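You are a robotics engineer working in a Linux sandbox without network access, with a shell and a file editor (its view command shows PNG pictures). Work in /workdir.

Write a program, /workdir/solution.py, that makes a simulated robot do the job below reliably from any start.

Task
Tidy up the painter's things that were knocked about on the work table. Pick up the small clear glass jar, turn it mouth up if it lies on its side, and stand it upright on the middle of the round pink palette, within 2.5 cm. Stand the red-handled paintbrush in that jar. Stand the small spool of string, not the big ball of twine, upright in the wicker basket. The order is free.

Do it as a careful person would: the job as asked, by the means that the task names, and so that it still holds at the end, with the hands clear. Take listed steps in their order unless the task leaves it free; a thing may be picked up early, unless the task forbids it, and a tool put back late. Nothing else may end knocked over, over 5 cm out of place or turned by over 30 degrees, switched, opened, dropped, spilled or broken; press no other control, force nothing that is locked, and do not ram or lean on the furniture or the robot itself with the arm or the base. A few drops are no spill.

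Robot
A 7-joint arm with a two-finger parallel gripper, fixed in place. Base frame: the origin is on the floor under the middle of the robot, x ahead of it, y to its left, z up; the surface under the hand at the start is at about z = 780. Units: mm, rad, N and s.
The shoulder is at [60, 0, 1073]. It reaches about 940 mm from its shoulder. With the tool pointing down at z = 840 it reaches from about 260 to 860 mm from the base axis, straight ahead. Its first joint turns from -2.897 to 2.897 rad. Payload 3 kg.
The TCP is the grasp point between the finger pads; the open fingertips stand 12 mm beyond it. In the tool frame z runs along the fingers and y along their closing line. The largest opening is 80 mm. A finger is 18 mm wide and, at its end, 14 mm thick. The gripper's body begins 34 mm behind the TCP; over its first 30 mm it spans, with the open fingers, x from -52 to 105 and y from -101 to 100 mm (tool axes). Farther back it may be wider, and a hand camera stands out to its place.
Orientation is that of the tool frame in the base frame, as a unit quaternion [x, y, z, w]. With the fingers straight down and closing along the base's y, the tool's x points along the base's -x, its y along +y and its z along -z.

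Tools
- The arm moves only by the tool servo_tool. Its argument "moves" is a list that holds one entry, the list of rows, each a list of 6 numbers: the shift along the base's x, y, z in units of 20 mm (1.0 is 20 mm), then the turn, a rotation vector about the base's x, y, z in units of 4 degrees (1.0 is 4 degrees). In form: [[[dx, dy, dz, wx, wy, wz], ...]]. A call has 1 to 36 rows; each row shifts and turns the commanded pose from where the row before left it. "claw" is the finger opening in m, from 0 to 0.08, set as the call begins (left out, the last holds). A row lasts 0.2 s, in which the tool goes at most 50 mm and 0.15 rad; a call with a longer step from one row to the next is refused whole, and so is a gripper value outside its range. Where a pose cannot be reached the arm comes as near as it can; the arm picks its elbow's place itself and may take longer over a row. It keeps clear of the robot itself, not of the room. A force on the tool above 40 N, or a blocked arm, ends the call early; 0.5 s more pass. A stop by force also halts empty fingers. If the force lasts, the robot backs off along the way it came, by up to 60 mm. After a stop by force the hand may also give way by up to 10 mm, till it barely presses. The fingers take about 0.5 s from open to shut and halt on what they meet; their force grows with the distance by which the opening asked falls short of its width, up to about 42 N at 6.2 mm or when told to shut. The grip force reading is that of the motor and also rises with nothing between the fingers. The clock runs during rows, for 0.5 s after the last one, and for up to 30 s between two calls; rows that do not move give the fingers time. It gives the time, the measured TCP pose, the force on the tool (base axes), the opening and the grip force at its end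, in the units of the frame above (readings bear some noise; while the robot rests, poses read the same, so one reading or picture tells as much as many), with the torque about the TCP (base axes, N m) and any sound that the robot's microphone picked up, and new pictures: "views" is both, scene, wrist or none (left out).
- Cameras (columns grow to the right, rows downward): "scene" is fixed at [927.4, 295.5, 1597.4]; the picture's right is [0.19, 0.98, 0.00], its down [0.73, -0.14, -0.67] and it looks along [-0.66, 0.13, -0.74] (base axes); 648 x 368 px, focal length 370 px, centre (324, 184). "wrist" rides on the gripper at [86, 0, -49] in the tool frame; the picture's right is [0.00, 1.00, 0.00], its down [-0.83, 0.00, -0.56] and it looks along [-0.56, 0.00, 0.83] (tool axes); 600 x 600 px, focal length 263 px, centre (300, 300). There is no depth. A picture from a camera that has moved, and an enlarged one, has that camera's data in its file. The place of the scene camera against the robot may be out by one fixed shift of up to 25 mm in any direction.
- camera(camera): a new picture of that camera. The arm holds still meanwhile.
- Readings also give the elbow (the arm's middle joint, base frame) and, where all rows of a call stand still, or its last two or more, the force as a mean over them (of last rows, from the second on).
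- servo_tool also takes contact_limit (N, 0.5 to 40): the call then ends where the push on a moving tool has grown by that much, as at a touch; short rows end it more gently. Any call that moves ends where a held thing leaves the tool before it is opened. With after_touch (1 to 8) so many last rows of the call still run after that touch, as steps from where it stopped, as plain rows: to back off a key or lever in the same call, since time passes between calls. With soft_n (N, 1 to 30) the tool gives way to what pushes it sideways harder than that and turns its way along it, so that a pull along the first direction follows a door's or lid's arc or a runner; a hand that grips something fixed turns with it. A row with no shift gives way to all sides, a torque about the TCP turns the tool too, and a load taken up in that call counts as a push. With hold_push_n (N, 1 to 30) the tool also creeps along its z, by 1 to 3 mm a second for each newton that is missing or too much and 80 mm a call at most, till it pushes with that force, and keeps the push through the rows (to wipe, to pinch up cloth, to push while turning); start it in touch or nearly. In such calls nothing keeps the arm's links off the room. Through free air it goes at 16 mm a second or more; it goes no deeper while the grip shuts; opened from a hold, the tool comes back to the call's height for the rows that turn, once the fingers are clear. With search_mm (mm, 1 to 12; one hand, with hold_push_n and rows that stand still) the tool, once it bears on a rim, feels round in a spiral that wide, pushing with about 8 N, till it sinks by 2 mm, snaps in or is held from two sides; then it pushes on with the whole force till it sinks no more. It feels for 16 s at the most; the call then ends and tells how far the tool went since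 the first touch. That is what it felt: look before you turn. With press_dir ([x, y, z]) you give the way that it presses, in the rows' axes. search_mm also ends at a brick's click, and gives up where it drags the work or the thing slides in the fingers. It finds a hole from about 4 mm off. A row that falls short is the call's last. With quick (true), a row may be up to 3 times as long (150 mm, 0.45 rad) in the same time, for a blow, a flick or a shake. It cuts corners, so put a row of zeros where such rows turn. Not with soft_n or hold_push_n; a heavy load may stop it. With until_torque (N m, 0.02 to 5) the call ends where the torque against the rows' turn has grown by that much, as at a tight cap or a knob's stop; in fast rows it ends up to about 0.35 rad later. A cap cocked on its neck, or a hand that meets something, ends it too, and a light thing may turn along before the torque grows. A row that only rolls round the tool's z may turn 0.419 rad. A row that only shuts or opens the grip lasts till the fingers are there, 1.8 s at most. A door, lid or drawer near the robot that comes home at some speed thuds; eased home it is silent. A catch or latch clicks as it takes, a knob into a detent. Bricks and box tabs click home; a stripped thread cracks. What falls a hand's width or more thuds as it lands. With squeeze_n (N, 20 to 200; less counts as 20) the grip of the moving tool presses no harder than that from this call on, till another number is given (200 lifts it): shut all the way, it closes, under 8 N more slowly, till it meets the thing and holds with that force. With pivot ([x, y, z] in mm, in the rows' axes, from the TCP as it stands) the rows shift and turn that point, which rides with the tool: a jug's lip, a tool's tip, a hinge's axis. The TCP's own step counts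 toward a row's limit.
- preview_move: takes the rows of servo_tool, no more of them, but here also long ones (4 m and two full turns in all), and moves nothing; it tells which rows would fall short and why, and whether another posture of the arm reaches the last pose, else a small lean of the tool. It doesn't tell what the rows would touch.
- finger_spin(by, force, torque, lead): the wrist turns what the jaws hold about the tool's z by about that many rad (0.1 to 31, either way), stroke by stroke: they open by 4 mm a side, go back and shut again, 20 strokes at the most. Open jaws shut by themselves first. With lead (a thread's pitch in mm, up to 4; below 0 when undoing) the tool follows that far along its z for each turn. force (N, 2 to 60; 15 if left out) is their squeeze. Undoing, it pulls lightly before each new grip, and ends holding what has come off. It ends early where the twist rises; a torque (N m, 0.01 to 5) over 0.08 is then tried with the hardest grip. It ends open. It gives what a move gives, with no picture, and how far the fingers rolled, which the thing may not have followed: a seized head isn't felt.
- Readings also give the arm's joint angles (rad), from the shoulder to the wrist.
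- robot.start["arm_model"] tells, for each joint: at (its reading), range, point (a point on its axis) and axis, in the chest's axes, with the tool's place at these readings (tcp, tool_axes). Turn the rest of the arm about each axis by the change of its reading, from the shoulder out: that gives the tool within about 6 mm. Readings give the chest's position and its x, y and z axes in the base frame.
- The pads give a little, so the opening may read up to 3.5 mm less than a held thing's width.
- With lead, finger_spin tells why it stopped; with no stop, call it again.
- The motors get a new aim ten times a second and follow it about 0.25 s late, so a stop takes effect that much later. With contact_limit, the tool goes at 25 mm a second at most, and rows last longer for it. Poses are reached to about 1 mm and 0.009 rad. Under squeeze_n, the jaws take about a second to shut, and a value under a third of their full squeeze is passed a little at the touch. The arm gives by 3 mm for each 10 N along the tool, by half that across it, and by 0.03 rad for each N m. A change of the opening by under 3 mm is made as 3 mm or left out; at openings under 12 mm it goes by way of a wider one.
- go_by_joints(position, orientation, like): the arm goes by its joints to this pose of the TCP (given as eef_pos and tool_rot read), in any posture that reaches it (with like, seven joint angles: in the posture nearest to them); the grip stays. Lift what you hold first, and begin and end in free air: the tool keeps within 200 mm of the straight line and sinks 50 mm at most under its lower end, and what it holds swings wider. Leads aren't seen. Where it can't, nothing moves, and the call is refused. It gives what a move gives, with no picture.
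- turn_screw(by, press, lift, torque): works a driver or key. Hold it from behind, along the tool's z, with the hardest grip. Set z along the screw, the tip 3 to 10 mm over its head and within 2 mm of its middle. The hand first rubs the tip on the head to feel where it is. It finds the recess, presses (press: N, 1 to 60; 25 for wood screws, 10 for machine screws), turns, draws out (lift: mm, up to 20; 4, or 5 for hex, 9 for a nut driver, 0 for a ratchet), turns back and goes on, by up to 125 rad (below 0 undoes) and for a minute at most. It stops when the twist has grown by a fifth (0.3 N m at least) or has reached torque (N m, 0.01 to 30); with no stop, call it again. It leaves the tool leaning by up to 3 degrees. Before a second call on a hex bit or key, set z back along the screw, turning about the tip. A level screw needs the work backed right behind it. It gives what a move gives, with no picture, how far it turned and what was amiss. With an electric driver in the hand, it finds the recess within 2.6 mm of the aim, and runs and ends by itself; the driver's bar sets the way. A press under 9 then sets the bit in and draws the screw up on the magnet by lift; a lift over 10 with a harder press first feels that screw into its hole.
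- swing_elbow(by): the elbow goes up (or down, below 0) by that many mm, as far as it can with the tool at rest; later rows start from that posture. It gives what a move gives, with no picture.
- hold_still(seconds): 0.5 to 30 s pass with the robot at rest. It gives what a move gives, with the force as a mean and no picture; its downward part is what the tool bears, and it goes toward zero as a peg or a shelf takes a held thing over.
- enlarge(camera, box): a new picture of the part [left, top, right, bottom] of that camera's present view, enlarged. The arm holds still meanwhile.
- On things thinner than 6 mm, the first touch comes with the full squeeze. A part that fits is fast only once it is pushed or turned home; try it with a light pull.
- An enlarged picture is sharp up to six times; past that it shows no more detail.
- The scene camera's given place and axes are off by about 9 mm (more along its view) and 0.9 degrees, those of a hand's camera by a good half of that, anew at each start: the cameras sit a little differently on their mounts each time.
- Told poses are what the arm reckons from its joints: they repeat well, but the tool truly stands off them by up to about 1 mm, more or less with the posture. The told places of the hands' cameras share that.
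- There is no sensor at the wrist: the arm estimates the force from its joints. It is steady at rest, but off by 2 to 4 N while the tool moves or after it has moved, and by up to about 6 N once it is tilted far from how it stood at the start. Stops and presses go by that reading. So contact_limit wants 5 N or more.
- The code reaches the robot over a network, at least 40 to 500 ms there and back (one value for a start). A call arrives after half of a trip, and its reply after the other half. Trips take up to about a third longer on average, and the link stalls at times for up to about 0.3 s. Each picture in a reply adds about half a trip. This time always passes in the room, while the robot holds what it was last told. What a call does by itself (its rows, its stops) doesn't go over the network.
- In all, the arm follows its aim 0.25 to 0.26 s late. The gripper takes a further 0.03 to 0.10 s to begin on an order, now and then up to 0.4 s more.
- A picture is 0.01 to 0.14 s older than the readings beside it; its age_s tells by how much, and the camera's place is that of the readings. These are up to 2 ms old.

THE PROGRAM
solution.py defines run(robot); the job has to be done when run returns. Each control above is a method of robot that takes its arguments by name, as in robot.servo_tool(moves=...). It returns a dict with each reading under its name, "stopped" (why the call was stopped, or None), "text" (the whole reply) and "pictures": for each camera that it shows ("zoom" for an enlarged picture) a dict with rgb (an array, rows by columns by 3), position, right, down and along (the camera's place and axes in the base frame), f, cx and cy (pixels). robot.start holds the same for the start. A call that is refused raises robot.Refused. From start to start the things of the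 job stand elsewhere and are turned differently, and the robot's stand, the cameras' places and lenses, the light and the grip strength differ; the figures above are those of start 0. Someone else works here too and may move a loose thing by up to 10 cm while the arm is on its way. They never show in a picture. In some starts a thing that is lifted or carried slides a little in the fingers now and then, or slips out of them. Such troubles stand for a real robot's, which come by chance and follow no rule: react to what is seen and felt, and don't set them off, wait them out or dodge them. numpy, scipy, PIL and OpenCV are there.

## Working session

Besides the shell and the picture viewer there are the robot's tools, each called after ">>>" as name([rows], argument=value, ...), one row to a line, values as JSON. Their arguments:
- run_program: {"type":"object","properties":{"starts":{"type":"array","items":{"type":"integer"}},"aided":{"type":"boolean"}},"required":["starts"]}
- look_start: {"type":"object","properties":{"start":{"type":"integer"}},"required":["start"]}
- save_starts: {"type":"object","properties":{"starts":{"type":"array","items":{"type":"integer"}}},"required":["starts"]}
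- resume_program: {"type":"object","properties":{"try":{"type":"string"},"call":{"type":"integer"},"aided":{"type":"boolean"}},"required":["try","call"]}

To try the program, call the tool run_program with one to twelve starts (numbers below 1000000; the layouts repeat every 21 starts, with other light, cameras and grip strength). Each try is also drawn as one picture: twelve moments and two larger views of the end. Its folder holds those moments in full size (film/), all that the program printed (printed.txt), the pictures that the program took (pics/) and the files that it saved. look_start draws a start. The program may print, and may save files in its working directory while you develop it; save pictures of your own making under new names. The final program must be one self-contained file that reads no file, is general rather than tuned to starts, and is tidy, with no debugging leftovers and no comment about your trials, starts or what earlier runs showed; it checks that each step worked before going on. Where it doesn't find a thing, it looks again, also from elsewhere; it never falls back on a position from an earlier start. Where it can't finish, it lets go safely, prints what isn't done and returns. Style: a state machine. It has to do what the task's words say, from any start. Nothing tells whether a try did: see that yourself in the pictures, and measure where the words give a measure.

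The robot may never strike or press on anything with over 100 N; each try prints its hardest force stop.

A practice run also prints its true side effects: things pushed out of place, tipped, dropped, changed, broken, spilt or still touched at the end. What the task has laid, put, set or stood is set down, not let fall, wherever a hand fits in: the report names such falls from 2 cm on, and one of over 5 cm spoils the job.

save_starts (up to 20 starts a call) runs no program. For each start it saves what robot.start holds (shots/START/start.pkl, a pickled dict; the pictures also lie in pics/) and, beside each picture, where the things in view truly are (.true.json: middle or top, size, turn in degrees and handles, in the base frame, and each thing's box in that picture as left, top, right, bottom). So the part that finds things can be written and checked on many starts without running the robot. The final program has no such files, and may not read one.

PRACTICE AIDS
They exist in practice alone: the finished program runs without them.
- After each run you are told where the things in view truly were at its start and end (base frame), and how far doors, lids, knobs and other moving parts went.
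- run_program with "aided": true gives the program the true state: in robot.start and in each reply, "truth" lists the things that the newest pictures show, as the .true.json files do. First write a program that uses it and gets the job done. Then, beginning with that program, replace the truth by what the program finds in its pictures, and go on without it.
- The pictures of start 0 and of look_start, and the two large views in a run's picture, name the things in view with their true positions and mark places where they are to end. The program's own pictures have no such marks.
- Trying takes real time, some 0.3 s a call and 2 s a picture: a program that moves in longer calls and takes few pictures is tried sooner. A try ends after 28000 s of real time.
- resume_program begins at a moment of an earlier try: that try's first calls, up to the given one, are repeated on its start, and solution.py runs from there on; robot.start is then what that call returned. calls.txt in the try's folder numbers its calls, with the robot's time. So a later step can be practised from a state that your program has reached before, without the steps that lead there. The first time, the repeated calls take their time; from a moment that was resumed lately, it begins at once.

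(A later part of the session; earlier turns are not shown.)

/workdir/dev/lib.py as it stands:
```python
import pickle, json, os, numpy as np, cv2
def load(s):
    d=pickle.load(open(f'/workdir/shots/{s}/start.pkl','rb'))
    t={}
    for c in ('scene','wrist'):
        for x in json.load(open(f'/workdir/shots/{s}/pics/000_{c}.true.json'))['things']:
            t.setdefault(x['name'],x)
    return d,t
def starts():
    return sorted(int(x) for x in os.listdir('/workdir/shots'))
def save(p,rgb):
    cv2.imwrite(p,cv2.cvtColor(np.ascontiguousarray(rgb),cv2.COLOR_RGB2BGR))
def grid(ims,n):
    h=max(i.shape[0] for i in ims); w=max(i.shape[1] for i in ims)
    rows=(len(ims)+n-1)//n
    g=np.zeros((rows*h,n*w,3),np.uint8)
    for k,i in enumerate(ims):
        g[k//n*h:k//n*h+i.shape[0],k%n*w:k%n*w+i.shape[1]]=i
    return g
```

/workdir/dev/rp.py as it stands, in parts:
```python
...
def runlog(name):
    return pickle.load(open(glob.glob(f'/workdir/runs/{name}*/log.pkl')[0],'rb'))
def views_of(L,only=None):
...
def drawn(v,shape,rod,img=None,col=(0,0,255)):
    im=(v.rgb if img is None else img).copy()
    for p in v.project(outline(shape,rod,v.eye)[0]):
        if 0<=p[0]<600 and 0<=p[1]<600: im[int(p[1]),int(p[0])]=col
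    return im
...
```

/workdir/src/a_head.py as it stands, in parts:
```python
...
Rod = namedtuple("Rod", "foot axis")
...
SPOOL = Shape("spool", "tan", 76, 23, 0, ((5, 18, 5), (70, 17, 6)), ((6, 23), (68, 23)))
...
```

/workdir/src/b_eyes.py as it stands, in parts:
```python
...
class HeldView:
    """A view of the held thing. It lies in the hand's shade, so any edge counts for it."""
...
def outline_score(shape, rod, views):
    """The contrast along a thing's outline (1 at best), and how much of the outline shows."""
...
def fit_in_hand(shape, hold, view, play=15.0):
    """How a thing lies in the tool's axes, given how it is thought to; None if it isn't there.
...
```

```bash
cd /workdir && dev/sum.sh 028_start | grep -v "search basket" | cut -c1-200
```

```text
===== 028_start21
PREP#24 no plan
PREP#24 plan cost 23.7 spool home=False g=[227. 614. 835.][359. 42.] s=[-30. 612. 803.][366. -48.]
APPR#25 refit spool 0.06 seen 1.0 [222. 606. 818.] [0. 0. 1.] err [18.02 38.63 0.] tilt0
PREP#45 no plan
PREP#45 plan cost 23.8 spool home=False g=[204. 567. 835.][375. 42.] s=[147. 570. 803.][349. -48.]
CARR#55 #56 z=844.4 w=0.0 F=[-0.3, -1.0, -3.0] stopped in row 20: the held thing left the tool; the commanded pose is now the measured one
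CARR#55 !! carry stopped in row 20: the held thing left the tool; the commanded pose is now the measured one
SURV#59 refit spool 0.23 seen 3.6 [184. 566. 818.] [0. 0. 1.] err [21.67 -3.29 16.] tilt90
PREP#75 no plan
PREP#75 plan cost 19.0 spool home=False g=[154. 569. 803.][354. 0.] s=[-6. 608. 803.][365. 0.]
GRAS#78 hold sc 0.83 d=12 [48. 1. -12.] 107.8 w=44.1 at [153. 570. 823.] err [3.29 -0.72 0.97] tilt90 mine108
CARR#85 hold sc 0.79 d=6 [43. 1. -10.] 109.3 w=44.1 at [-9. 608. 826.] err [-2.39 -1.61 -0.92] tilt73 mine92
PREP#111 no plan
PREP#111 plan cost 11.0 spool home=False g=[17. 611. 803.][365. 30.] s=[1. 610. 834.][425. -60.]
GRAS#114 hold sc 0.78 d=17 [-52. 0. 11.] -74.8 w=44.1 at [14. 611. 824.] err [2.94 -0.3 7.43] tilt90 mine105
CARR#121 hold sc 0.90 d=5 [-50. 1. 6.] -79.3 w=44.1 at [0. 611. 853.] err [-3.95 -9.6 2.9] tilt165 mine4
ALIG#125 hold sc 0.91 d=1 [-50. 1. 6.] -78.5 w=44.1 at [1. 613. 851.] err [-4.14 -9.19 2.23] tilt160 mine1
PREP#149 no plan
PREP#149 plan cost 26.9 spool home=False g=[10. 633. 847.][349. 42.] s=[39. 588. 803.][171. -48.]
PREP#183 no plan
PREP#183 plan cost 13.8 spool home=False g=[-6. 595. 803.][350. -44.] s=[-29. 632. 835.][368. 45.]
PREP#220 no plan
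PREP#220 plan cost 13.1 spool home=False g=[-48. 627. 804.][368. -44.] s=[9. 629. 835.][349. 45.]
GRAS#223 hold sc 0.73 d=30 [15. 0. 57.] 30.0 w=45.6 at [-48. 627. 824.] err [1.53 -0.04 0.82] tilt90 mine74
CARR#230 hold sc 0.80 d=11 [21. 1. 52.] 44.2 w=41.0 at [-15. 627. 857.] err [-0.12 -0.9 -0.99] tilt16 mine15
PREP#257 plan cost 6.5 spool home=True g=[-29. 627. 841.][412. -17.] s=[594. 640. 847.][409. -17.] | tops 93 61 86 73 103 96 96 101 92 198
===== 028_start24
PREP#24 no plan
PREP#24 plan cost 25.2 spool home=False g=[328. 473. 835.][285. 42.] s=[422. 423. 803.][142. -48.]
CARR#34 #36 z=871.3 w=0.0 F=[-0.5, 0.0, -0.4] stopped in row 18: the held thing left the tool; the commanded pose is now the measured one
CARR#34 !! carry stopped in row 18: the held thing left the tool; the commanded pose is now the measured one
SURV#39 refit spool 0.03 seen 3.0 [337. 458. 818.] [0. 0. 1.] err [-34.09 -6.45 -2.] tilt5
INSP#47 refit spool 0.59 seen 2.0 [369. 462. 818.] [0. 0. 1.] err [-1.63 -2.23 -2.] tilt5
INSP#47 search spool 0.59 seen 2.0 [369. 462. 818.] [0. 0. 1.] err [-1.61 -2.19 -2.] tilt5
PREP#55 no plan
PREP#55 plan cost 25.2 spool home=False g=[369. 462. 835.][281. 42.] s=[566. 118. 803.][281. -48.]
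APPR#56 refit spool 0.42 seen 1.0 [369. 467. 818.] [0. 0. 1.] err [-2.33 2.91 -2.] tilt5
APPR#56 search spool 0.46 seen 1.0 [369. 466. 818.] [0. 0. 1.] err [-2.1 2.1 -2.] tilt5
PREP#76 no plan
PREP#76 plan cost 24.9 spool home=False g=[370. 462. 835.][266. 42.] s=[423. 411. 803.][141. -48.]
GRAS#79 hold sc 0.80 d=6 [37. 1. 42.] 45.8 w=44.5 at [371. 467. 855.] err [-0.33 6.2 -1.47] tilt5 mine4
ALIG#90 hold sc 0.82 d=13 [32. -0. 46.] 28.1 w=44.3 at [426. 415. 825.] err [-1.93 1.16 -1.14] tilt84 mine75
ALIG#90 no plan
ALIG#90 !! align no way to set it down
CARR#94 no plan
CARR#94 !! carry no way to set it down
CARR#96 no plan
CARR#96 no plan
CARR#96 !! carry no way to set it down
CARR#100 no plan
CARR#100 no plan
PREP#123 no plan
PREP#123 plan cost 9.5 spool home=False g=[398. 435. 803.][320. -45.] s=[411. 424. 835.][394. 45.]
GRAS#126 hold sc 0.83 d=8 [33. 0. 45.] 36.9 w=44.5 at [398. 434. 823.] err [-1.25 -0.34 -2.05] tilt90 mine82
INSP#149 refit spool 0.59 seen 2.0 [413. 425. 818.] [-0. -0. -1.] err [-2.57 -2.31 -2.] tilt175
INSP#149 search spool 0.58 seen 2.0 [413. 425. 818.] [-0. -0. -1.] err [-2.61 -2.36 -2.] tilt175
PREP#157 no plan
PREP#157 plan cost 24.4 spool home=False g=[413. 425. 847.][245. 42.] s=[436. 406. 803.][141. -48.]
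GRAS#160 hold sc 0.86 d=7 [-2. 0. -13.] -142.7 w=44.3 at [418. 430. 868.] err [-0.29 0.36 1.18] tilt175 mine175
CARR#167 no plan
CARR#167 no plan
INSP#182 SHORT row 17 (row 17: joint 1 at its end (1 is at the shoulder); short by 14.0 mm and 0.087 rad)
INSP#182 SHORT row 1 (row 1: joint 1 at its end (1 is at the shoulder); short by 19.0 mm and 0.017 rad)
PREP#190 no plan
PREP#190 no plan
INSP#190 SHORT row 3 (row 3: joint 1 at its end (1 is at the shoulder); short by 22.0 mm and 0.035 rad)
INSP#190 refit spool 0.60 seen 1.9 [414. 422. 804.] [-0.79 0.62 -0.04] err [0.78 -1.72 1.43] tilt90
INSP#190 search spool 0.60 seen 1.9 [413. 423. 804.] [-0.79 0.62 -0.02] err [0.47 -1.43 0.6] tilt90
PREP#198 no plan
PREP#198 no plan
INSP#198 SHORT row 3 (row 3: joint 1 at its end (1 is at the shoulder); short by 27.0 mm and 0.052 rad)
PREP#206 no plan
PREP#206 no plan
INSP#206 SHORT row 1 (row 1: joint 1 at its end (1 is at the shoulder); short by 6.0 mm and 0.052 rad)
INSP#206 SHORT row 3 (row 3: joint 1 at its end (1 is at the shoulder); short by 21.0 mm and 0.035 rad)
PREP#214 no plan
PREP#214 no plan
INSP#214 SHORT row 1 (row 1: joint 1 at its end (1 is at the shoulder); short by 3.0 mm and 0.035 rad)
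INSP#214 SHORT row 1 (row 1: joint 1 at its end (1 is at the shoulder); short by 3.0 mm and 0.017 rad)
INSP#214 refit basket 0.00 seen 0.0 [912. -14. 830.] [0. 0. 1.] err [1.25 -1.4] tiltNone
SURV#218 SHORT row 2 (row 2: joint 1 at its end (1 is at the shoulder); short by 13.0 mm and 0.017 rad)
INSP#226 SHORT row 3 (row 3: joint 1 at its end (1 is at the shoulder); short by 19.0 mm and 0.035 rad)
PREP#234 no plan
PREP#234 no plan
INSP#234 SHORT row 1 (row 1: joint 1 at its end (1 is at the shoulder); short by 7.0 mm and 0.052 rad)
INSP#234 SHORT row 3 (row 3: joint 1 at its end (1 is at the shoulder); short by 24.0 mm and 0.035 rad)
INSP#234 refit spool 0.60 seen 1.9 [414. 422. 804.] [-0.79 0.62 -0.03] err [0.68 -1.57 1.02] tilt90
INSP#234 search spool 0.60 seen 1.9 [414. 422. 804.] [-0.79 0.62 -0.03] err [0.69 -1.55 0.99] tilt90
PREP#242 no plan
PREP#242 no plan | tops 94 95 61 64 60 94 100
===== 028_start25
PREP#24 no plan
PREP#24 plan cost 20.3 spool home=False g=[337. 304. 835.][317. 42.] s=[364. 395. 803.][320. -48.]
PREP#58 no plan
PREP#58 plan cost 8.5 spool home=False g=[393. 372. 803.][319. 31.] s=[381. 382. 834.][245. -60.]
GRAS#61 hold sc 0.72 d=19 [-36. -1. 42.] -44.6 w=44.3 at [392. 373. 824.] err [1.16 -0.95 -6.25] tilt90 mine75
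CARR#68 hold sc 0.90 d=3 [-34. 0. 41.] -45.7 w=44.3 at [381. 388. 855.] err [-3.38 -7.33 2.52] tilt166 mine1
PREP#94 no plan
PREP#94 plan cost 23.0 spool home=False g=[387. 400. 847.][246. 42.] s=[404. 376. 803.][127. -48.]
INSP#119 SHORT row 7 (row 7: joint 1 at its end (1 is at the shoulder); short by 38.0 mm and 0.07 rad)
PREP#127 no plan
PREP#127 no plan
INSP#127 SHORT row 7 (row 7: joint 1 at its end (1 is at the shoulder); short by 38.0 mm and 0.07 rad)
PREP#135 no plan
PREP#135 no plan
INSP#135 SHORT row 2 (row 2: joint 1 at its end (1 is at the shoulder); short by 11.0 mm and 0.07 rad)
INSP#135 SHORT row 7 (row 7: joint 1 at its end (1 is at the shoulder); short by 37.0 mm and 0.07 rad)
PREP#143 no plan
PREP#143 no plan
INSP#143 SHORT row 2 (row 2: joint 1 at its end (1 is at the shoulder); short by 9.0 mm and 0.07 rad)
INSP#143 SHORT row 7 (row 7: joint 1 at its end (1 is at the shoulder); short by 37.0 mm and 0.07 rad)
PREP#151 no plan
PREP#151 no plan
INSP#151 SHORT row 6 (row 6: joint 1 at its end (1 is at the shoulder); short by 3.0 mm and 0.0 rad)
PREP#159 no plan
PREP#159 no plan
INSP#159 SHORT row 2 (row 2: joint 1 at its end (1 is at the shoulder); short by 6.0 mm and 0.035 rad)
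INSP#159 SHORT row 7 (row 7: joint 1 at its end (1 is at the shoulder); short by 39.0 mm and 0.07 rad)
PREP#167 no plan
PREP#167 no plan
INSP#167 SHORT row 7 (row 7: joint 1 at its end (1 is at the shoulder); short by 37.0 mm and 0.07 rad)
PREP#175 no plan
PREP#175 no plan
INSP#175 SHORT row 7 (row 7: joint 1 at its end (1 is at the shoulder); short by 38.0 mm and 0.07 rad)
PREP#183 no plan
PREP#183 no plan
INSP#183 SHORT row 1 (row 1: joint 1 at its end (1 is at the shoulder); short by 7.0 mm and 0.052 rad)
INSP#183 SHORT row 7 (row 7: joint 1 at its end (1 is at the shoulder); short by 39.0 mm and 0.07 rad)
PREP#191 no plan
PREP#191 no plan | tops 94 95 103
===== 028_start26
PREP#24 no plan
PREP#24 plan cost 23.5 spool home=False g=[596. 134. 835.][239. 42.] s=[603. -51. 803.][248. -48.]
PREP#60 no plan
PREP#60 plan cost 8.1 spool home=False g=[590. -39. 804.][222. 29.] s=[601. -28. 834.][311. -60.]
GRAS#63 hold sc 0.77 d=23 [-53. 0. 5.] -79.6 w=44.3 at [590. -38. 823.] err [-2.31 -1.43 10.23] tilt90 mine109
CARR#70 !! carry the arm fell short
RECO#72 hold sc 0.91 d=32 [-75. -1. 28.] -71.6 w=44.3 at [607. -32. 864.] err [-0.36 3.06 0.17] tilt166 mine9
CARR#74 no plan
CARR#74 !! carry no way to set it down
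CARR#76 no plan
CARR#76 !! carry no way to set it down
CARR#78 no plan
CARR#78 !! carry no way to set it down
CARR#80 no plan
CARR#80 !! carry no way to set it down
PUT_#82 #83 z=899.9 w=0.0 F=[-0.4, -2.1, 0.8] stopped in row 17: the held thing left the tool; the commanded pose is now the measured one
PUT_#82 !! put_back stopped in row 17: the held thing left the tool; the commanded pose is now the measured one
RECO#84 SHORT row 12 (row 12: joint 2, 7 at its end (1 is at the shoulder); short by 6.0 mm and 0.122 rad)
RECO#84 !! recover the arm fell short
UNWI#87 JOINTS swing_elbow [-1.99 1.72 1.76 2.57 -1.17 1.17 -3.64] [495.5, -39.9, 1027.7] None
UNWI#87 SHORT row 1
UNWI#87 JOINTS go_by_joints [-0.31 -0.28 0.2 2.17 0.05 1.35 -0.05] [508.4, -40.7, 1140.1] None
SURV#90 refit spool 0.34 seen 3.3 [601. -23. 804.] [-0.86 -0.51 0.03] err [16.32 7.75 -13.82] tilt180
PREP#106 no plan
PREP#106 plan cost 4.7 spool home=False g=[585. -31. 841.][177. 0.] s=[585. -31. 841.][177. -0.]
PREP#139 no plan
PREP#139 plan cost 23.3 spool home=False g=[583. -30. 851.][207. 42.] s=[582. -63. 803.][88. -48.]
CARR#149 #150 z=884.0 w=0.0 F=[0.9, -1.3, 1.6] stopped in row 6: the held thing left the tool; the commanded pose is now the measured one
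CARR#149 !! carry stopped in row 6: the held thing left the tool; the commanded pose is now the measured one
PREP#169 no plan
PREP#169 plan cost 21.9 spool home=False g=[576. -33. 835.][266. 42.] s=[616. 24. 803.][270. -48.]
GRAS#172 hold sc 0.73 d=7 [-20. -1. -11.] -128.8 w=45.0 at [576. -30. 855.] err [1.46 4.37 0.75] tilt180 mine171
CARR#179 hold sc 0.81 d=3 [-19. -0. -10.] -129.7 w=45.0 at [615. 26. 827.] err [0.33 0.16 -5.1] tilt99 mine91
RELE#184 JOINTS go_by_joints [-0.17 -0.28 0.19 2.17 0.06 1.35 -0.05] [510.1, 20.5, 1140.1] None
PREP#204 no plan
PREP#204 plan cost 8.2 spool home=False g=[626. -3. 803.][270. 30.] s=[586. -27. 834.][296. -60.]
GRAS#207 hold sc 0.78 d=14 [-50. -1. 13.] -72.6 w=44.6 at [626. -2. 823.] err [0.22 0.32 5.29] tilt90 mine102
PREP#238 plan cost 6.5 spool home=True g=[601. -37. 841.][310. -17.] s=[670. -564. 847.][301. -17.] | tops 95 60 86 119 96 106 90 85 198
```

```bash
cd /workdir && cat > /tmp/t9.py <<'E'
exec(open('/workdir/dev/rp.py').read())
for name,ks in (('028_start25',range(100,128)),('028_start24',range(165,186))):
    L=runlog(name); print(name)
    for k in ks:
        n,a,r=L[k]
        if isinstance(r,str): print(k,n,r); continue
        if n in('servo_tool','go_by_joints'): print(k,n,len(a['moves'][0]) if 'moves' in a else '',np.round(r.get('eef_pos')),np.array(r['joint angles']),r['elbow'])
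E
python3 /tmp/t9.py; grep -n "hold" runs/028_start2[156]/dev.txt | cut -c1-170 | head -70
```

```text
028_start25
101 servo_tool 8 [387. 402. 847.] [ 1.69  0.39 -0.73  2.39  2.37  0.43 -2.35] [94.0, 183.1, 1342.1]
102 servo_tool 5 [387. 402. 848.] [ 1.69  0.39 -0.74  2.39  2.37  0.43 -2.35] [94.0, 182.0, 1341.9]
103 servo_tool 4 [386. 401. 867.] [ 1.7   0.33 -0.74  2.4   2.32  0.38 -2.33] [95.3, 163.9, 1353.1]
105 servo_tool 34 [404. 377. 823.] [ 1.41  0.63 -0.83  2.22  1.48  1.3   0.49] [157.0, 219.2, 1295.0]
107 servo_tool 2 [404. 376. 817.] [ 1.4   0.64 -0.82  2.22  1.49  1.31  0.49] [158.9, 220.9, 1292.0]
108 servo_tool 21 [405. 376. 801.] [ 1.37  0.68 -0.79  2.2   1.51  1.31  0.47] [164.9, 227.9, 1280.9]
109 servo_tool 5 [404. 377. 801.] [ 1.38  0.68 -0.79  2.21  1.51  1.31  0.47] [165.0, 228.2, 1282.1]
110 servo_tool 11 [441. 326. 902.] [ 1.4   0.46 -0.98  2.24  1.25  1.36  0.58] [159.0, 165.2, 1337.0]
111 servo_tool 19 [ 364.  331. 1140.] [ 1.85 -0.47 -0.87  2.17 -0.35  1.4   0.3 ] [148.0, -75.9, 1378.0]
112 servo_tool 6 [ 296.  447. 1195.] [ 2.07 -0.07 -0.95  1.76 -0.05  1.62  0.05] [107.0, 52.9, 1392.0]
114 servo_tool 9 [ 381.  212. 1186.] [ 1.71 -0.58 -0.88  2.06 -0.31  1.79  0.39] [141.2, -120.0, 1366.0]
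116 servo_tool 9 [ 622.  228. 1210.] [ 2.47 -0.38 -1.85  1.51 -0.37  1.52  0.23] [218.0, -24.1, 1357.9]
118 servo_tool 11 [ 562.  -57. 1196.] [ 1.76  0.14 -1.96  1.77  0.12  1.62 -0.1 ] [132.0, 28.9, 1390.2]
120 servo_tool 31 [ 818.  -56. 1039.] [ 2.15 -1.   -1.83  1.55 -1.23  0.98 -2.55] [278.9, -188.0, 1226.1]
122 servo_tool 8 [ 766.  155. 1038.] [ 2.31 -0.97 -1.76  1.71 -1.25  0.96 -2.49] [302.1, -143.1, 1239.0]
124 servo_tool 28 [550. 288. 973.] [ 2.58 -0.53 -1.94  2.   -0.55  1.11  0.38] [259.1, -33.0, 1330.0]
126 servo_tool 14 [470. 427. 965.] [ 2.86 -1.19 -1.6   1.75 -1.08  1.64  0.64] [366.0, -2.1, 1188.0]
028_start24
165 servo_tool 5 [417. 430. 848.] [ 1.8   0.56 -0.86  2.29  2.25  0.5  -2.11] [73.0, 221.1, 1312.9]
166 servo_tool 4 [418. 430. 868.] [ 1.82  0.5  -0.88  2.3   2.2   0.45 -2.1 ] [74.0, 206.0, 1326.1]
168 servo_tool 32 [436. 407. 823.] [ 1.33  0.79 -0.82  1.95  1.34  1.49  0.48] [181.0, 242.9, 1253.9]
170 servo_tool 2 [435. 406. 817.] [ 1.32  0.81 -0.81  1.94  1.34  1.49  0.47] [183.9, 245.0, 1250.0]
171 servo_tool 20 [436. 407. 798.] [ 1.31  0.85 -0.79  1.93  1.38  1.49  0.44] [187.1, 250.8, 1238.2]
172 servo_tool 5 [436. 407. 798.] [ 1.31  0.85 -0.79  1.93  1.37  1.49  0.45] [187.1, 250.8, 1238.2]
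173 servo_tool 9 [485. 367. 871.] [ 1.25  0.76 -0.89  1.88  1.24  1.6   0.48] [202.1, 223.1, 1265.1]
174 servo_tool 17 [ 365.  330. 1140.] [ 1.91 -0.5  -0.92  2.16 -0.38  1.42  0.33] [158.1, -79.9, 1374.0]
175 servo_tool 7 [ 278.  456. 1194.] [ 2.16 -0.09 -0.99  1.77 -0.07  1.62  0.05] [108.2, 52.9, 1392.0]
177 servo_tool 9 [ 373.  225. 1186.] [ 1.79 -0.61 -0.9   2.06 -0.33  1.81  0.41] [153.1, -120.9, 1361.1]
179 servo_tool 9 [ 612.  250. 1210.] [ 2.49 -0.42 -1.8   1.5  -0.41  1.54  0.27] [225.0, -24.0, 1354.1]
181 servo_tool 11 [ 563.  -38. 1196.] [ 1.39 -0.28 -1.3   1.77 -0.23  1.64  0.2 ] [125.9, -80.1, 1383.0]
183 servo_tool 31 [ 747.  -88. 1038.] [ 1.86 -0.98 -1.68  1.84 -1.31  0.97 -2.43] [215.1, -233.0, 1242.0]
185 servo_tool 7 [ 852.   58. 1039.] [ 2.41 -1.11 -1.8   1.36 -1.3   1.07 -2.6 ] [329.9, -134.9, 1195.9]
runs/028_start21/dev.txt:15:   plan cost 23.7 spool home=False g=[227. 614. 835.][359.  42.] s=[-30. 612. 803.][366. -48.] hold=[36.8  0.  40.9]
runs/028_start21/dev.txt:38:   plan cost 23.8 spool home=False g=[204. 567. 835.][375.  42.] s=[147. 570. 803.][349. -48.] hold=[36.8  0.  40.9]
runs/028_start21/dev.txt:43:   hold sc 0.82 d=1 [36. -0. 77.] 40.8 w=80.0 at [226. 573. 862.] err [-1.64 -0.49 -0.08] tilt0 mine1
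runs/028_start21/dev.txt:46:   hold sc 0.77 d=1 [36.  0. 42.] 40.1 w=44.5 at [202. 567. 855.] err [-1.62 -0.48 -0.41] tilt0 mine2
runs/028_start21/dev.txt:73:   plan cost 19.0 spool home=False g=[154. 569. 803.][354.   0.] s=[ -6. 608. 803.][365.   0.] hold=[48. -0.  0.]
runs/028_start21/dev.txt:78:   hold sc 0.84 d=1 [50. -0. 38.] 89.4 w=80.0 at [152. 570. 840.] err [ 1.32 -0.58 0.41] tilt90 mine90
runs/028_start21/dev.txt:81:   hold sc 0.83 d=12 [ 48.   1. -12.] 107.8 w=44.1 at [153. 570. 823.] err [ 3.29 -0.72 0.97] tilt90 mine108
runs/028_start21/dev.txt:83:   plan cost 16.2 spool home=False g=[153. 570. 803.][354.   0.] s=[ -9. 608. 807.][365.  18.] hold=[ 48.3   0.6 -11.7]
runs/028_start21/dev.txt:85:   hold sc 0.79 d=6 [ 43.   1. -10.] 109.3 w=44.1 at [ -9. 608. 826.] err [-2.39 -1.61 -0.92] tilt73 mine92
runs/028_start21/dev.txt:86:   plan cost 16.2 spool home=False g=[153. 570. 803.][354.   0.] s=[ -3. 609. 807.][365.  19.] hold=[ 42.5   0.8 -10.4]
runs/028_start21/dev.txt:111:   plan cost 11.0 spool home=False g=[ 17. 611. 803.][365.  30.] s=[  1. 610. 834.][425. -60.] hold=[-46.6  -0.   26.9]
runs/028_start21/dev.txt:116:   hold sc 0.90 d=1 [-47.   0.  62.] -60.2 w=80.0 at [ 34. 612. 834.] err [ 1.25 -0.39 0.62] tilt90 mine90
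runs/028_start21/dev.txt:119:   hold sc 0.78 d=17 [-52.   0.  11.] -74.8 w=44.1 at [ 14. 611. 824.] err [ 2.94 -0.3  7.43] tilt90 mine105
runs/028_start21/dev.txt:121:   plan cost 6.7 spool home=False g=[ 15. 611. 803.][365.  30.] s=[  0. 612. 833.][425. -75.] hold=[-51.8   0.3  10.8]
runs/028_start21/dev.txt:123:   hold sc 0.90 d=5 [-50.   1.   6.] -79.3 w=44.1 at [  0. 611. 853.] err [-3.95 -9.6  2.9 ] tilt165 mine4
runs/028_start21/dev.txt:124:   plan cost 8.8 spool home=False g=[ 15. 611. 803.][365.  30.] s=[  0. 613. 830.][425. -79.] hold=[-50.2   0.9   5.8]
runs/028_start21/dev.txt:127:   hold sc 0.91 d=1 [-50.   1.   6.] -78.5 w=44.1 at [  1. 613. 851.] err [-4.14 -9.19 2.23] tilt160 mine1
runs/028_start21/dev.txt:152:   plan cost 26.9 spool home=False g=[ 10. 633. 847.][349.  42.] s=[ 39. 588. 803.][171. -48.] hold=[-6.   0.  -6.7]
runs/028_start21/dev.txt:157:   hold sc 0.83 d=3 [-5. -0. 28.] -137.3 w=80.0 at [ 32. 629. 874.] err [-0.68 0.15 0.89] tilt180 mine179
runs/028_start21/dev.txt:160:   hold sc 0.74 d=2 [-7.  0. -8.] -136.8 w=45.2 at [  9. 634. 867.] err [-0.28 -0.17 0.89] tilt179 mine179
runs/028_start21/dev.txt:163:   hold sc 0.88 d=1 [-7. -0. -7.] -136.9 w=45.2 at [ 40. 588. 824.] err [ 0.94 -0.07 -0.44] tilt90 mine89
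runs/028_start21/dev.txt:187:   plan cost 13.8 spool home=False g=[ -6. 595. 803.][350. -44.] s=[-29. 632. 835.][368.  45.] hold=[39. -0. 39.]
runs/028_start21/dev.txt:192:   hold sc 0.86 d=4 [37.  0. 80.] 42.4 w=80.0 at [-31. 599. 830.] err [ 2.81 -0.79 -1.91] tilt90 mine87
runs/028_start21/dev.txt:195:   hold sc 0.80 d=4 [37.  0. 42.] 44.1 w=45.2 at [ -5. 594. 824.] err [ 2.68 -1.1 -2.63] tilt90 mine88
runs/028_start21/dev.txt:197:   plan cost 5.6 spool home=False g=[ -5. 594. 803.][350. -44.] s=[-26. 632. 836.][368.  44.] hold=[37.4  0.3 42.4]
runs/028_start21/dev.txt:199:   hold sc 0.61 d=4 [39. -0. 40.] 49.7 w=45.2 at [-26. 632. 857.] err [-3.9 -0.22 -2.37] tilt2 mine6
runs/028_start21/dev.txt:200:   plan cost 18.3 spool home=False g=[ -5. 594. 803.][350. -44.] s=[-46. 629. 808.][368. -40.] hold=[39.2 -0.4 39.7]
runs/028_start21/dev.txt:203:   hold sc 0.77 d=2 [38.  0. 41.] 46.9 w=45.2 at [-46. 629. 828.] err [ 2.87 -0.06 -3.83] tilt86 mine87
runs/028_start21/dev.txt:227:   plan cost 13.1 spool home=False g=[-48. 627. 804.][368. -44.] s=[  9. 629. 835.][349.  45.] hold=[39. -0. 39.]
runs/028_start21/dev.txt:232:   hold sc 0.84 d=2 [39. -1. 76.] 45.7 w=80.0 at [-72. 623. 829.] err [ 1.21 -0.07 -0.9 ] tilt90 mine90
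runs/028_start21/dev.txt:235:   hold sc 0.73 d=30 [15.  0. 57.] 30.0 w=45.6 at [-48. 627. 824.] err [ 1.53 -0.04 0.82] tilt90 mine74
runs/028_start21/dev.txt:237:   plan cost 3.9 spool home=False g=[-47. 626. 804.][368. -44.] s=[-15. 627. 837.][353.  30.] hold=[15.   0.4 57.3]
runs/028_start21/dev.txt:239:   hold sc 0.80 d=11 [21.  1. 52.] 44.2 w=41.0 at [-15. 627. 857.] err [-0.12 -0.9 -0.99] tilt16 mine15
runs/028_start21/dev.txt:240:   plan cost 6.9 spool home=False g=[-47. 626. 804.][368. -44.] s=[ -9. 627. 832.][353.  44.] hold=[21.   1.1 51.9]
runs/028_start21/dev.txt:243:   hold sc 0.74 d=3 [22.  2. 51.] 47.1 w=41.0 at [ -9. 627. 852.] err [-1.36 -0.59 -0.63] tilt4 mine3
runs/028_start21/dev.txt:266:   plan cost 6.5 spool home=True g=[-29. 627. 841.][412. -17.] s=[594. 640. 847.][409. -17.] hold=[-17.8   0.   58.3]
runs/028_start21/dev.txt:271:   hold sc 0.89 d=1 [-18.  -0.  94.] -17.2 w=80.0 at [-36. 619. 875.] err [ 0.3 -0.3 -0.44] tilt0 mine0
runs/028_start21/dev.txt:274:   hold sc 0.82 d=2 [-19.   1.  61.] -16.9 w=45.2 at [-28. 628. 862.] err [-0.01 -0.17 -1.68] tilt0 mine0
runs/028_start21/dev.txt:277:   hold sc 0.93 d=2 [-17.   1.  60.] -16.8 w=45.2 at [593. 641. 968.] err [ 1.03 0.75 -0.62] tilt1 mine1
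runs/028_start25/dev.txt:15:   plan cost 20.3 spool home=False g=[337. 304. 835.][317.  42.] s=[364. 395. 803.][320. -48.] hold=[36.8  0.  40.9]
runs/028_start25/dev.txt:20:   hold sc 0.79 d=3 [35.  0. 78.] 39.3 w=79.9 at [355. 289. 862.] err [-1.16 1.03 -0.26] tilt0 mine3
runs/028_start25/dev.txt:23:   hold sc 0.61 d=4 [33. -1. 43.] 38.9 w=44.3 at [337. 304. 855.] err [-1.77 2.07 -0.07] tilt1 mine3
runs/028_start25/dev.txt:25:   plan cost 16.3 spool home=False g=[337. 305. 835.][317.  42.] s=[364. 395. 804.][320. -51.] hold=[33.2 -0.6 43. ]
runs/028_start25/dev.txt:27:   hold sc 0.88 d=3 [36. -0. 42.] 39.0 w=44.3 at [364. 395. 824.] err [0.91 0.  0.06] tilt93 mine90
runs/028_start25/dev.txt:51:   plan cost 8.5 spool home=False g=[393. 372. 803.][319.  31.] s=[381. 382. 834.][245. -60.] hold=[-46.6   0.   26.9]
runs/028_start25/dev.txt:56:   hold sc 0.81 d=1 [-47.   0.  63.] -59.3 w=79.9 at [406. 362. 834.] err [ 0.72 -0.88 0.49] tilt90 mine90
runs/028_start25/dev.txt:59:   hold sc 0.72 d=19 [-36.  -1.  42.] -44.6 w=44.3 at [392. 373. 824.] err [ 1.16 -0.95 -6.25] tilt90 mine75
runs/028_start25/dev.txt:61:   plan cost 0.5 spool home=False g=[392. 374. 803.][319.  31.] s=[381. 388. 835.][245. -45.] hold=[-35.9  -0.5  42.2]
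runs/028_start25/dev.txt:63:   hold sc 0.90 d=3 [-34.   0.  41.] -45.7 w=44.3 at [381. 388. 855.] err [-3.38 -7.33 2.52] tilt166 mine1
runs/028_start25/dev.txt:64:   plan cost 0.5 spool home=False g=[392. 374. 803.][319.  31.] s=[382. 389. 833.][245. -46.] hold=[-33.9   0.1  40.6]
runs/028_start25/dev.txt:89:   plan cost 23.0 spool home=False g=[387. 400. 847.][246.  42.] s=[404. 376. 803.][127. -48.] hold=[-6.   0.  -6.7]
runs/028_start25/dev.txt:94:   hold sc 0.86 d=1 [-6. -0. 29.] -137.5 w=79.9 at [377. 378. 874.] err [0.12 0.36 0.21] tilt180 mine180
runs/028_start25/dev.txt:97:   hold sc 0.76 d=2 [-5.  0. -8.] -138.3 w=44.3 at [386. 401. 867.] err [-0.86 0.14 0.24] tilt180 mine180
runs/028_start25/dev.txt:100:   hold sc 0.87 d=1 [-5. -0. -7.] -137.6 w=44.3 at [404. 377. 823.] err [-0.67 -0.77 0.49] tilt90 mine90
runs/028_start26/dev.txt:15:   plan cost 23.5 spool home=False g=[596. 134. 835.][239.  42.] s=[603. -51. 803.][248. -48.] hold=[36.8  0.  40.9]
runs/028_start26/dev.txt:20:   hold sc 0.87 d=1 [36.  1. 77.] 40.8 w=79.9 at [585. 114. 861.] err [2.03 2.08 0.2 ] tilt0 mine1
runs/028_start26/dev.txt:23:   hold sc 0.82 d=1 [37. -0. 42.] 41.3 w=45.4 at [597. 135. 855.] err [ 1.74 2.25 -1.15] tilt0 mine1
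runs/028_start26/dev.txt:26:   hold sc 0.81 d=5 [34. -0. 46.] 37.6 w=45.4 at [603. -51. 824.] err [-0.11 -1.6 -4.58] tilt90 mine85
runs/028_start26/dev.txt:27:   plan cost 20.6 spool home=False g=[597. 135. 835.][239.  42.] s=[611. -12. 805.][222. -52.] hold=[33.6 -0.1 46.4]
runs/028_start26/dev.txt:30:   hold sc 0.78 d=3 [34. -0. 46.] 35.8 w=45.4 at [610. -12. 824.] err [-1.96 -2.26 -3.08] tilt94 mine88
runs/028_start26/dev.txt:54:   plan cost 8.1 spool home=False g=[590. -39. 804.][222.  29.] s=[601. -28. 834.][311. -60.] hold=[-46.6   0.   26.9]
runs/028_start26/dev.txt:59:   hold sc 0.88 d=1 [-47.   0.  63.] -60.4 w=79.9 at [577. -50. 835.] err [0.1 0.95 0.42] tilt90 mine90
runs/028_start26/dev.txt:62:   hold sc 0.77 d=23 [-53.   0.   5.] -79.6 w=44.3 at [590. -38. 823.] err [-2.31 -1.43 10.23] tilt90 mine109
runs/028_start26/dev.txt:64:   plan cost 6.0 spool home=False g=[589. -38. 804.][222.  29.] s=[604. -31. 833.][311. -80.] hold=[-52.8   0.1   5. ]
runs/028_start26/dev.txt:69:   hold sc 0.91 d=32 [-75.  -1.  28.] -71.6 w=44.3 at [607. -32. 864.] err [-0.36 3.06 0.17] tilt166 mine9
runs/028_start26/dev.txt:74:   hold sc 0.93 d=1 [-76.  -1.  29.] -71.6 w=43.9 at [604. -30. 883.] err [-0.41 3.01 0.03] tilt166 mine8
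runs/028_start26/dev.txt:79:   hold sc 0.95 d=0 [-76.  -1.  29.] -71.6 w=43.9 at [604. -30. 898.] err [-0.2  2.84 -0.74] tilt166 mine8
runs/028_start26/dev.txt:84:   hold sc 0.94 d=0 [-76.  -1.  29.] -71.6 w=43.9 at [604. -30. 898.] err [-0.97 3.02 -0.1 ] tilt166 mine8
runs/028_start26/dev.txt:89:   hold sc 0.94 d=0 [-76.  -1.  28.] -71.6 w=43.9 at [604. -30. 898.] err [-0.34 3.15 -0.29] tilt166 mine8
runs/028_start26/dev.txt:125:   plan cost 4.7 spool home=False g=[585. -31. 841.][177.   0.] s=[585. -31. 841.][177.  -0.] hold=[ 0.  0. 61.]
```

```bash
cd /workdir && cat > /tmp/t10.py <<'E'
exec(open('/workdir/dev/rp.py').read())
for d in sorted(glob.glob('/workdir/runs/01[78]_*')+glob.glob('/workdir/runs/020_*')):
    name=d.split('/')[-1]; L=pickle.load(open(d+'/log.pkl','rb')); txt=open(d+'/dev.txt').read()
    qs=[]
    for m in re.finditer(r'^(SURVEY|CHOOSE|PREPARE) #(\d+)',txt,re.M):
        k=int(m[2])
        while isinstance(L[k][2],str) or 'joint angles' not in L[k][2]: k-=1
        qs.append(f"{m[1][0]}{L[k][2]['joint angles'][2]:.1f}")
    print(name,*qs, 'J'*txt.count('go_by_joints'))
E
python3 /tmp/t10.py | cut -c1-200
cat > /tmp/t11.py <<'E'
exec(open('/workdir/dev/rp.py').read())
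ims=[]
for name,ks,holds in (('028_start21',(120,123),[Rod(np.array([-46.6,0,26.9]),np.array([.866,0,-.5]))]*2),('028_start25',(67,70),[Rod(np.array([-46.6,0,26.9]),np.array([.866,0,-.5]))]*2),('028_start21',(84,87),[Rod(np.array([48.,0,0]),np.array([-1.,0,0]))]*2)):
    L=runlog(name); ks=[next(i for i in range(k,k+4) if L[i][0]=='camera') for k in ks]; V=views_of(L[:ks[-1]+1],ks)
    for k,h in zip(ks,holds):
        v=V[k]; w=lambda h:Rod(v.tcp+v.tool@h.foot,v.tool@h.axis); f=fit_in_hand(SPOOL,h,v)
        print(name,k,outline_score(SPOOL,w(h),[HeldView(v)]),outline_score(SPOOL,w(f),[HeldView(v)]),f)
        im=drawn(v,SPOOL,w(f),drawn(v,SPOOL,w(h),col=(0,255,0)),col=(255,0,0)); ims.append(im[150:550,100:500])
cv2.imwrite('/tmp/a.png',np.vstack([np.hstack(ims[0::2]),np.hstack(ims[1::2])])[...,::-1])
E
python3 /tmp/t11.py
```

```text
017_start47 S-0.5 C-0.4 P0.1 S-0.3 C0.1 P-0.4 S0.2 C-0.1 P0.1 S0.5 C0.8 
028_start21 121 (np.float32(0.7817964), 0.4857142857142857) (np.float32(0.7785489), 0.5142857142857142) Rod(foot=array([-51.75,   0.27,  11.69]), axis=array([ 0.96, -0.  , -0.27]))
028_start21 124 (np.float32(0.77474004), 0.5142857142857142) (np.float32(0.88573265), 0.36) Rod(foot=array([-50.3 ,   0.96,   8.78]), axis=array([ 0.97, -0.  , -0.23]))
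028_start25 68 (np.float32(0.72046334), 0.5714285714285714) (np.float32(0.7142222), 0.84) Rod(foot=array([-35.78,  -0.51,  42.39]), axis=array([ 0.7 ,  0.  , -0.72]))
028_start25 71 (np.float32(0.77055776), 0.5714285714285714) (np.float32(0.898624), 0.6285714285714286) Rod(foot=array([-47.28,   0.19,  25.1 ]), axis=array([ 0.9 , -0.  , -0.45]))
028_start21 85 (np.float32(0.75311214), 0.5844155844155844) (np.float32(0.8337128), 0.8831168831168831) Rod(foot=array([ 48.29,   0.64, -11.75]), axis=array([-0.95, -0.  ,  0.31]))
028_start21 88 (np.float32(0.69619024), 0.5844155844155844) (np.float32(0.7026764), 0.5844155844155844) Rod(foot=array([47.59,  0.14,  0.1 ]), axis=array([-1.  ,  0.  ,  0.01]))Traceback (most recent call last):
  File "/tmp/t10.py", line 3, in <module>
    name=d.split('/')[-1]; L=pickle.load(open(d+'/log.pkl','rb')); txt=open(d+'/dev.txt').read()
                                         ~~~~^^^^^^^^^^^^^^^^^^^
FileNotFoundError: [Errno 2] No such file or directory: '/workdir/runs/017_start48/log.pkl'
```

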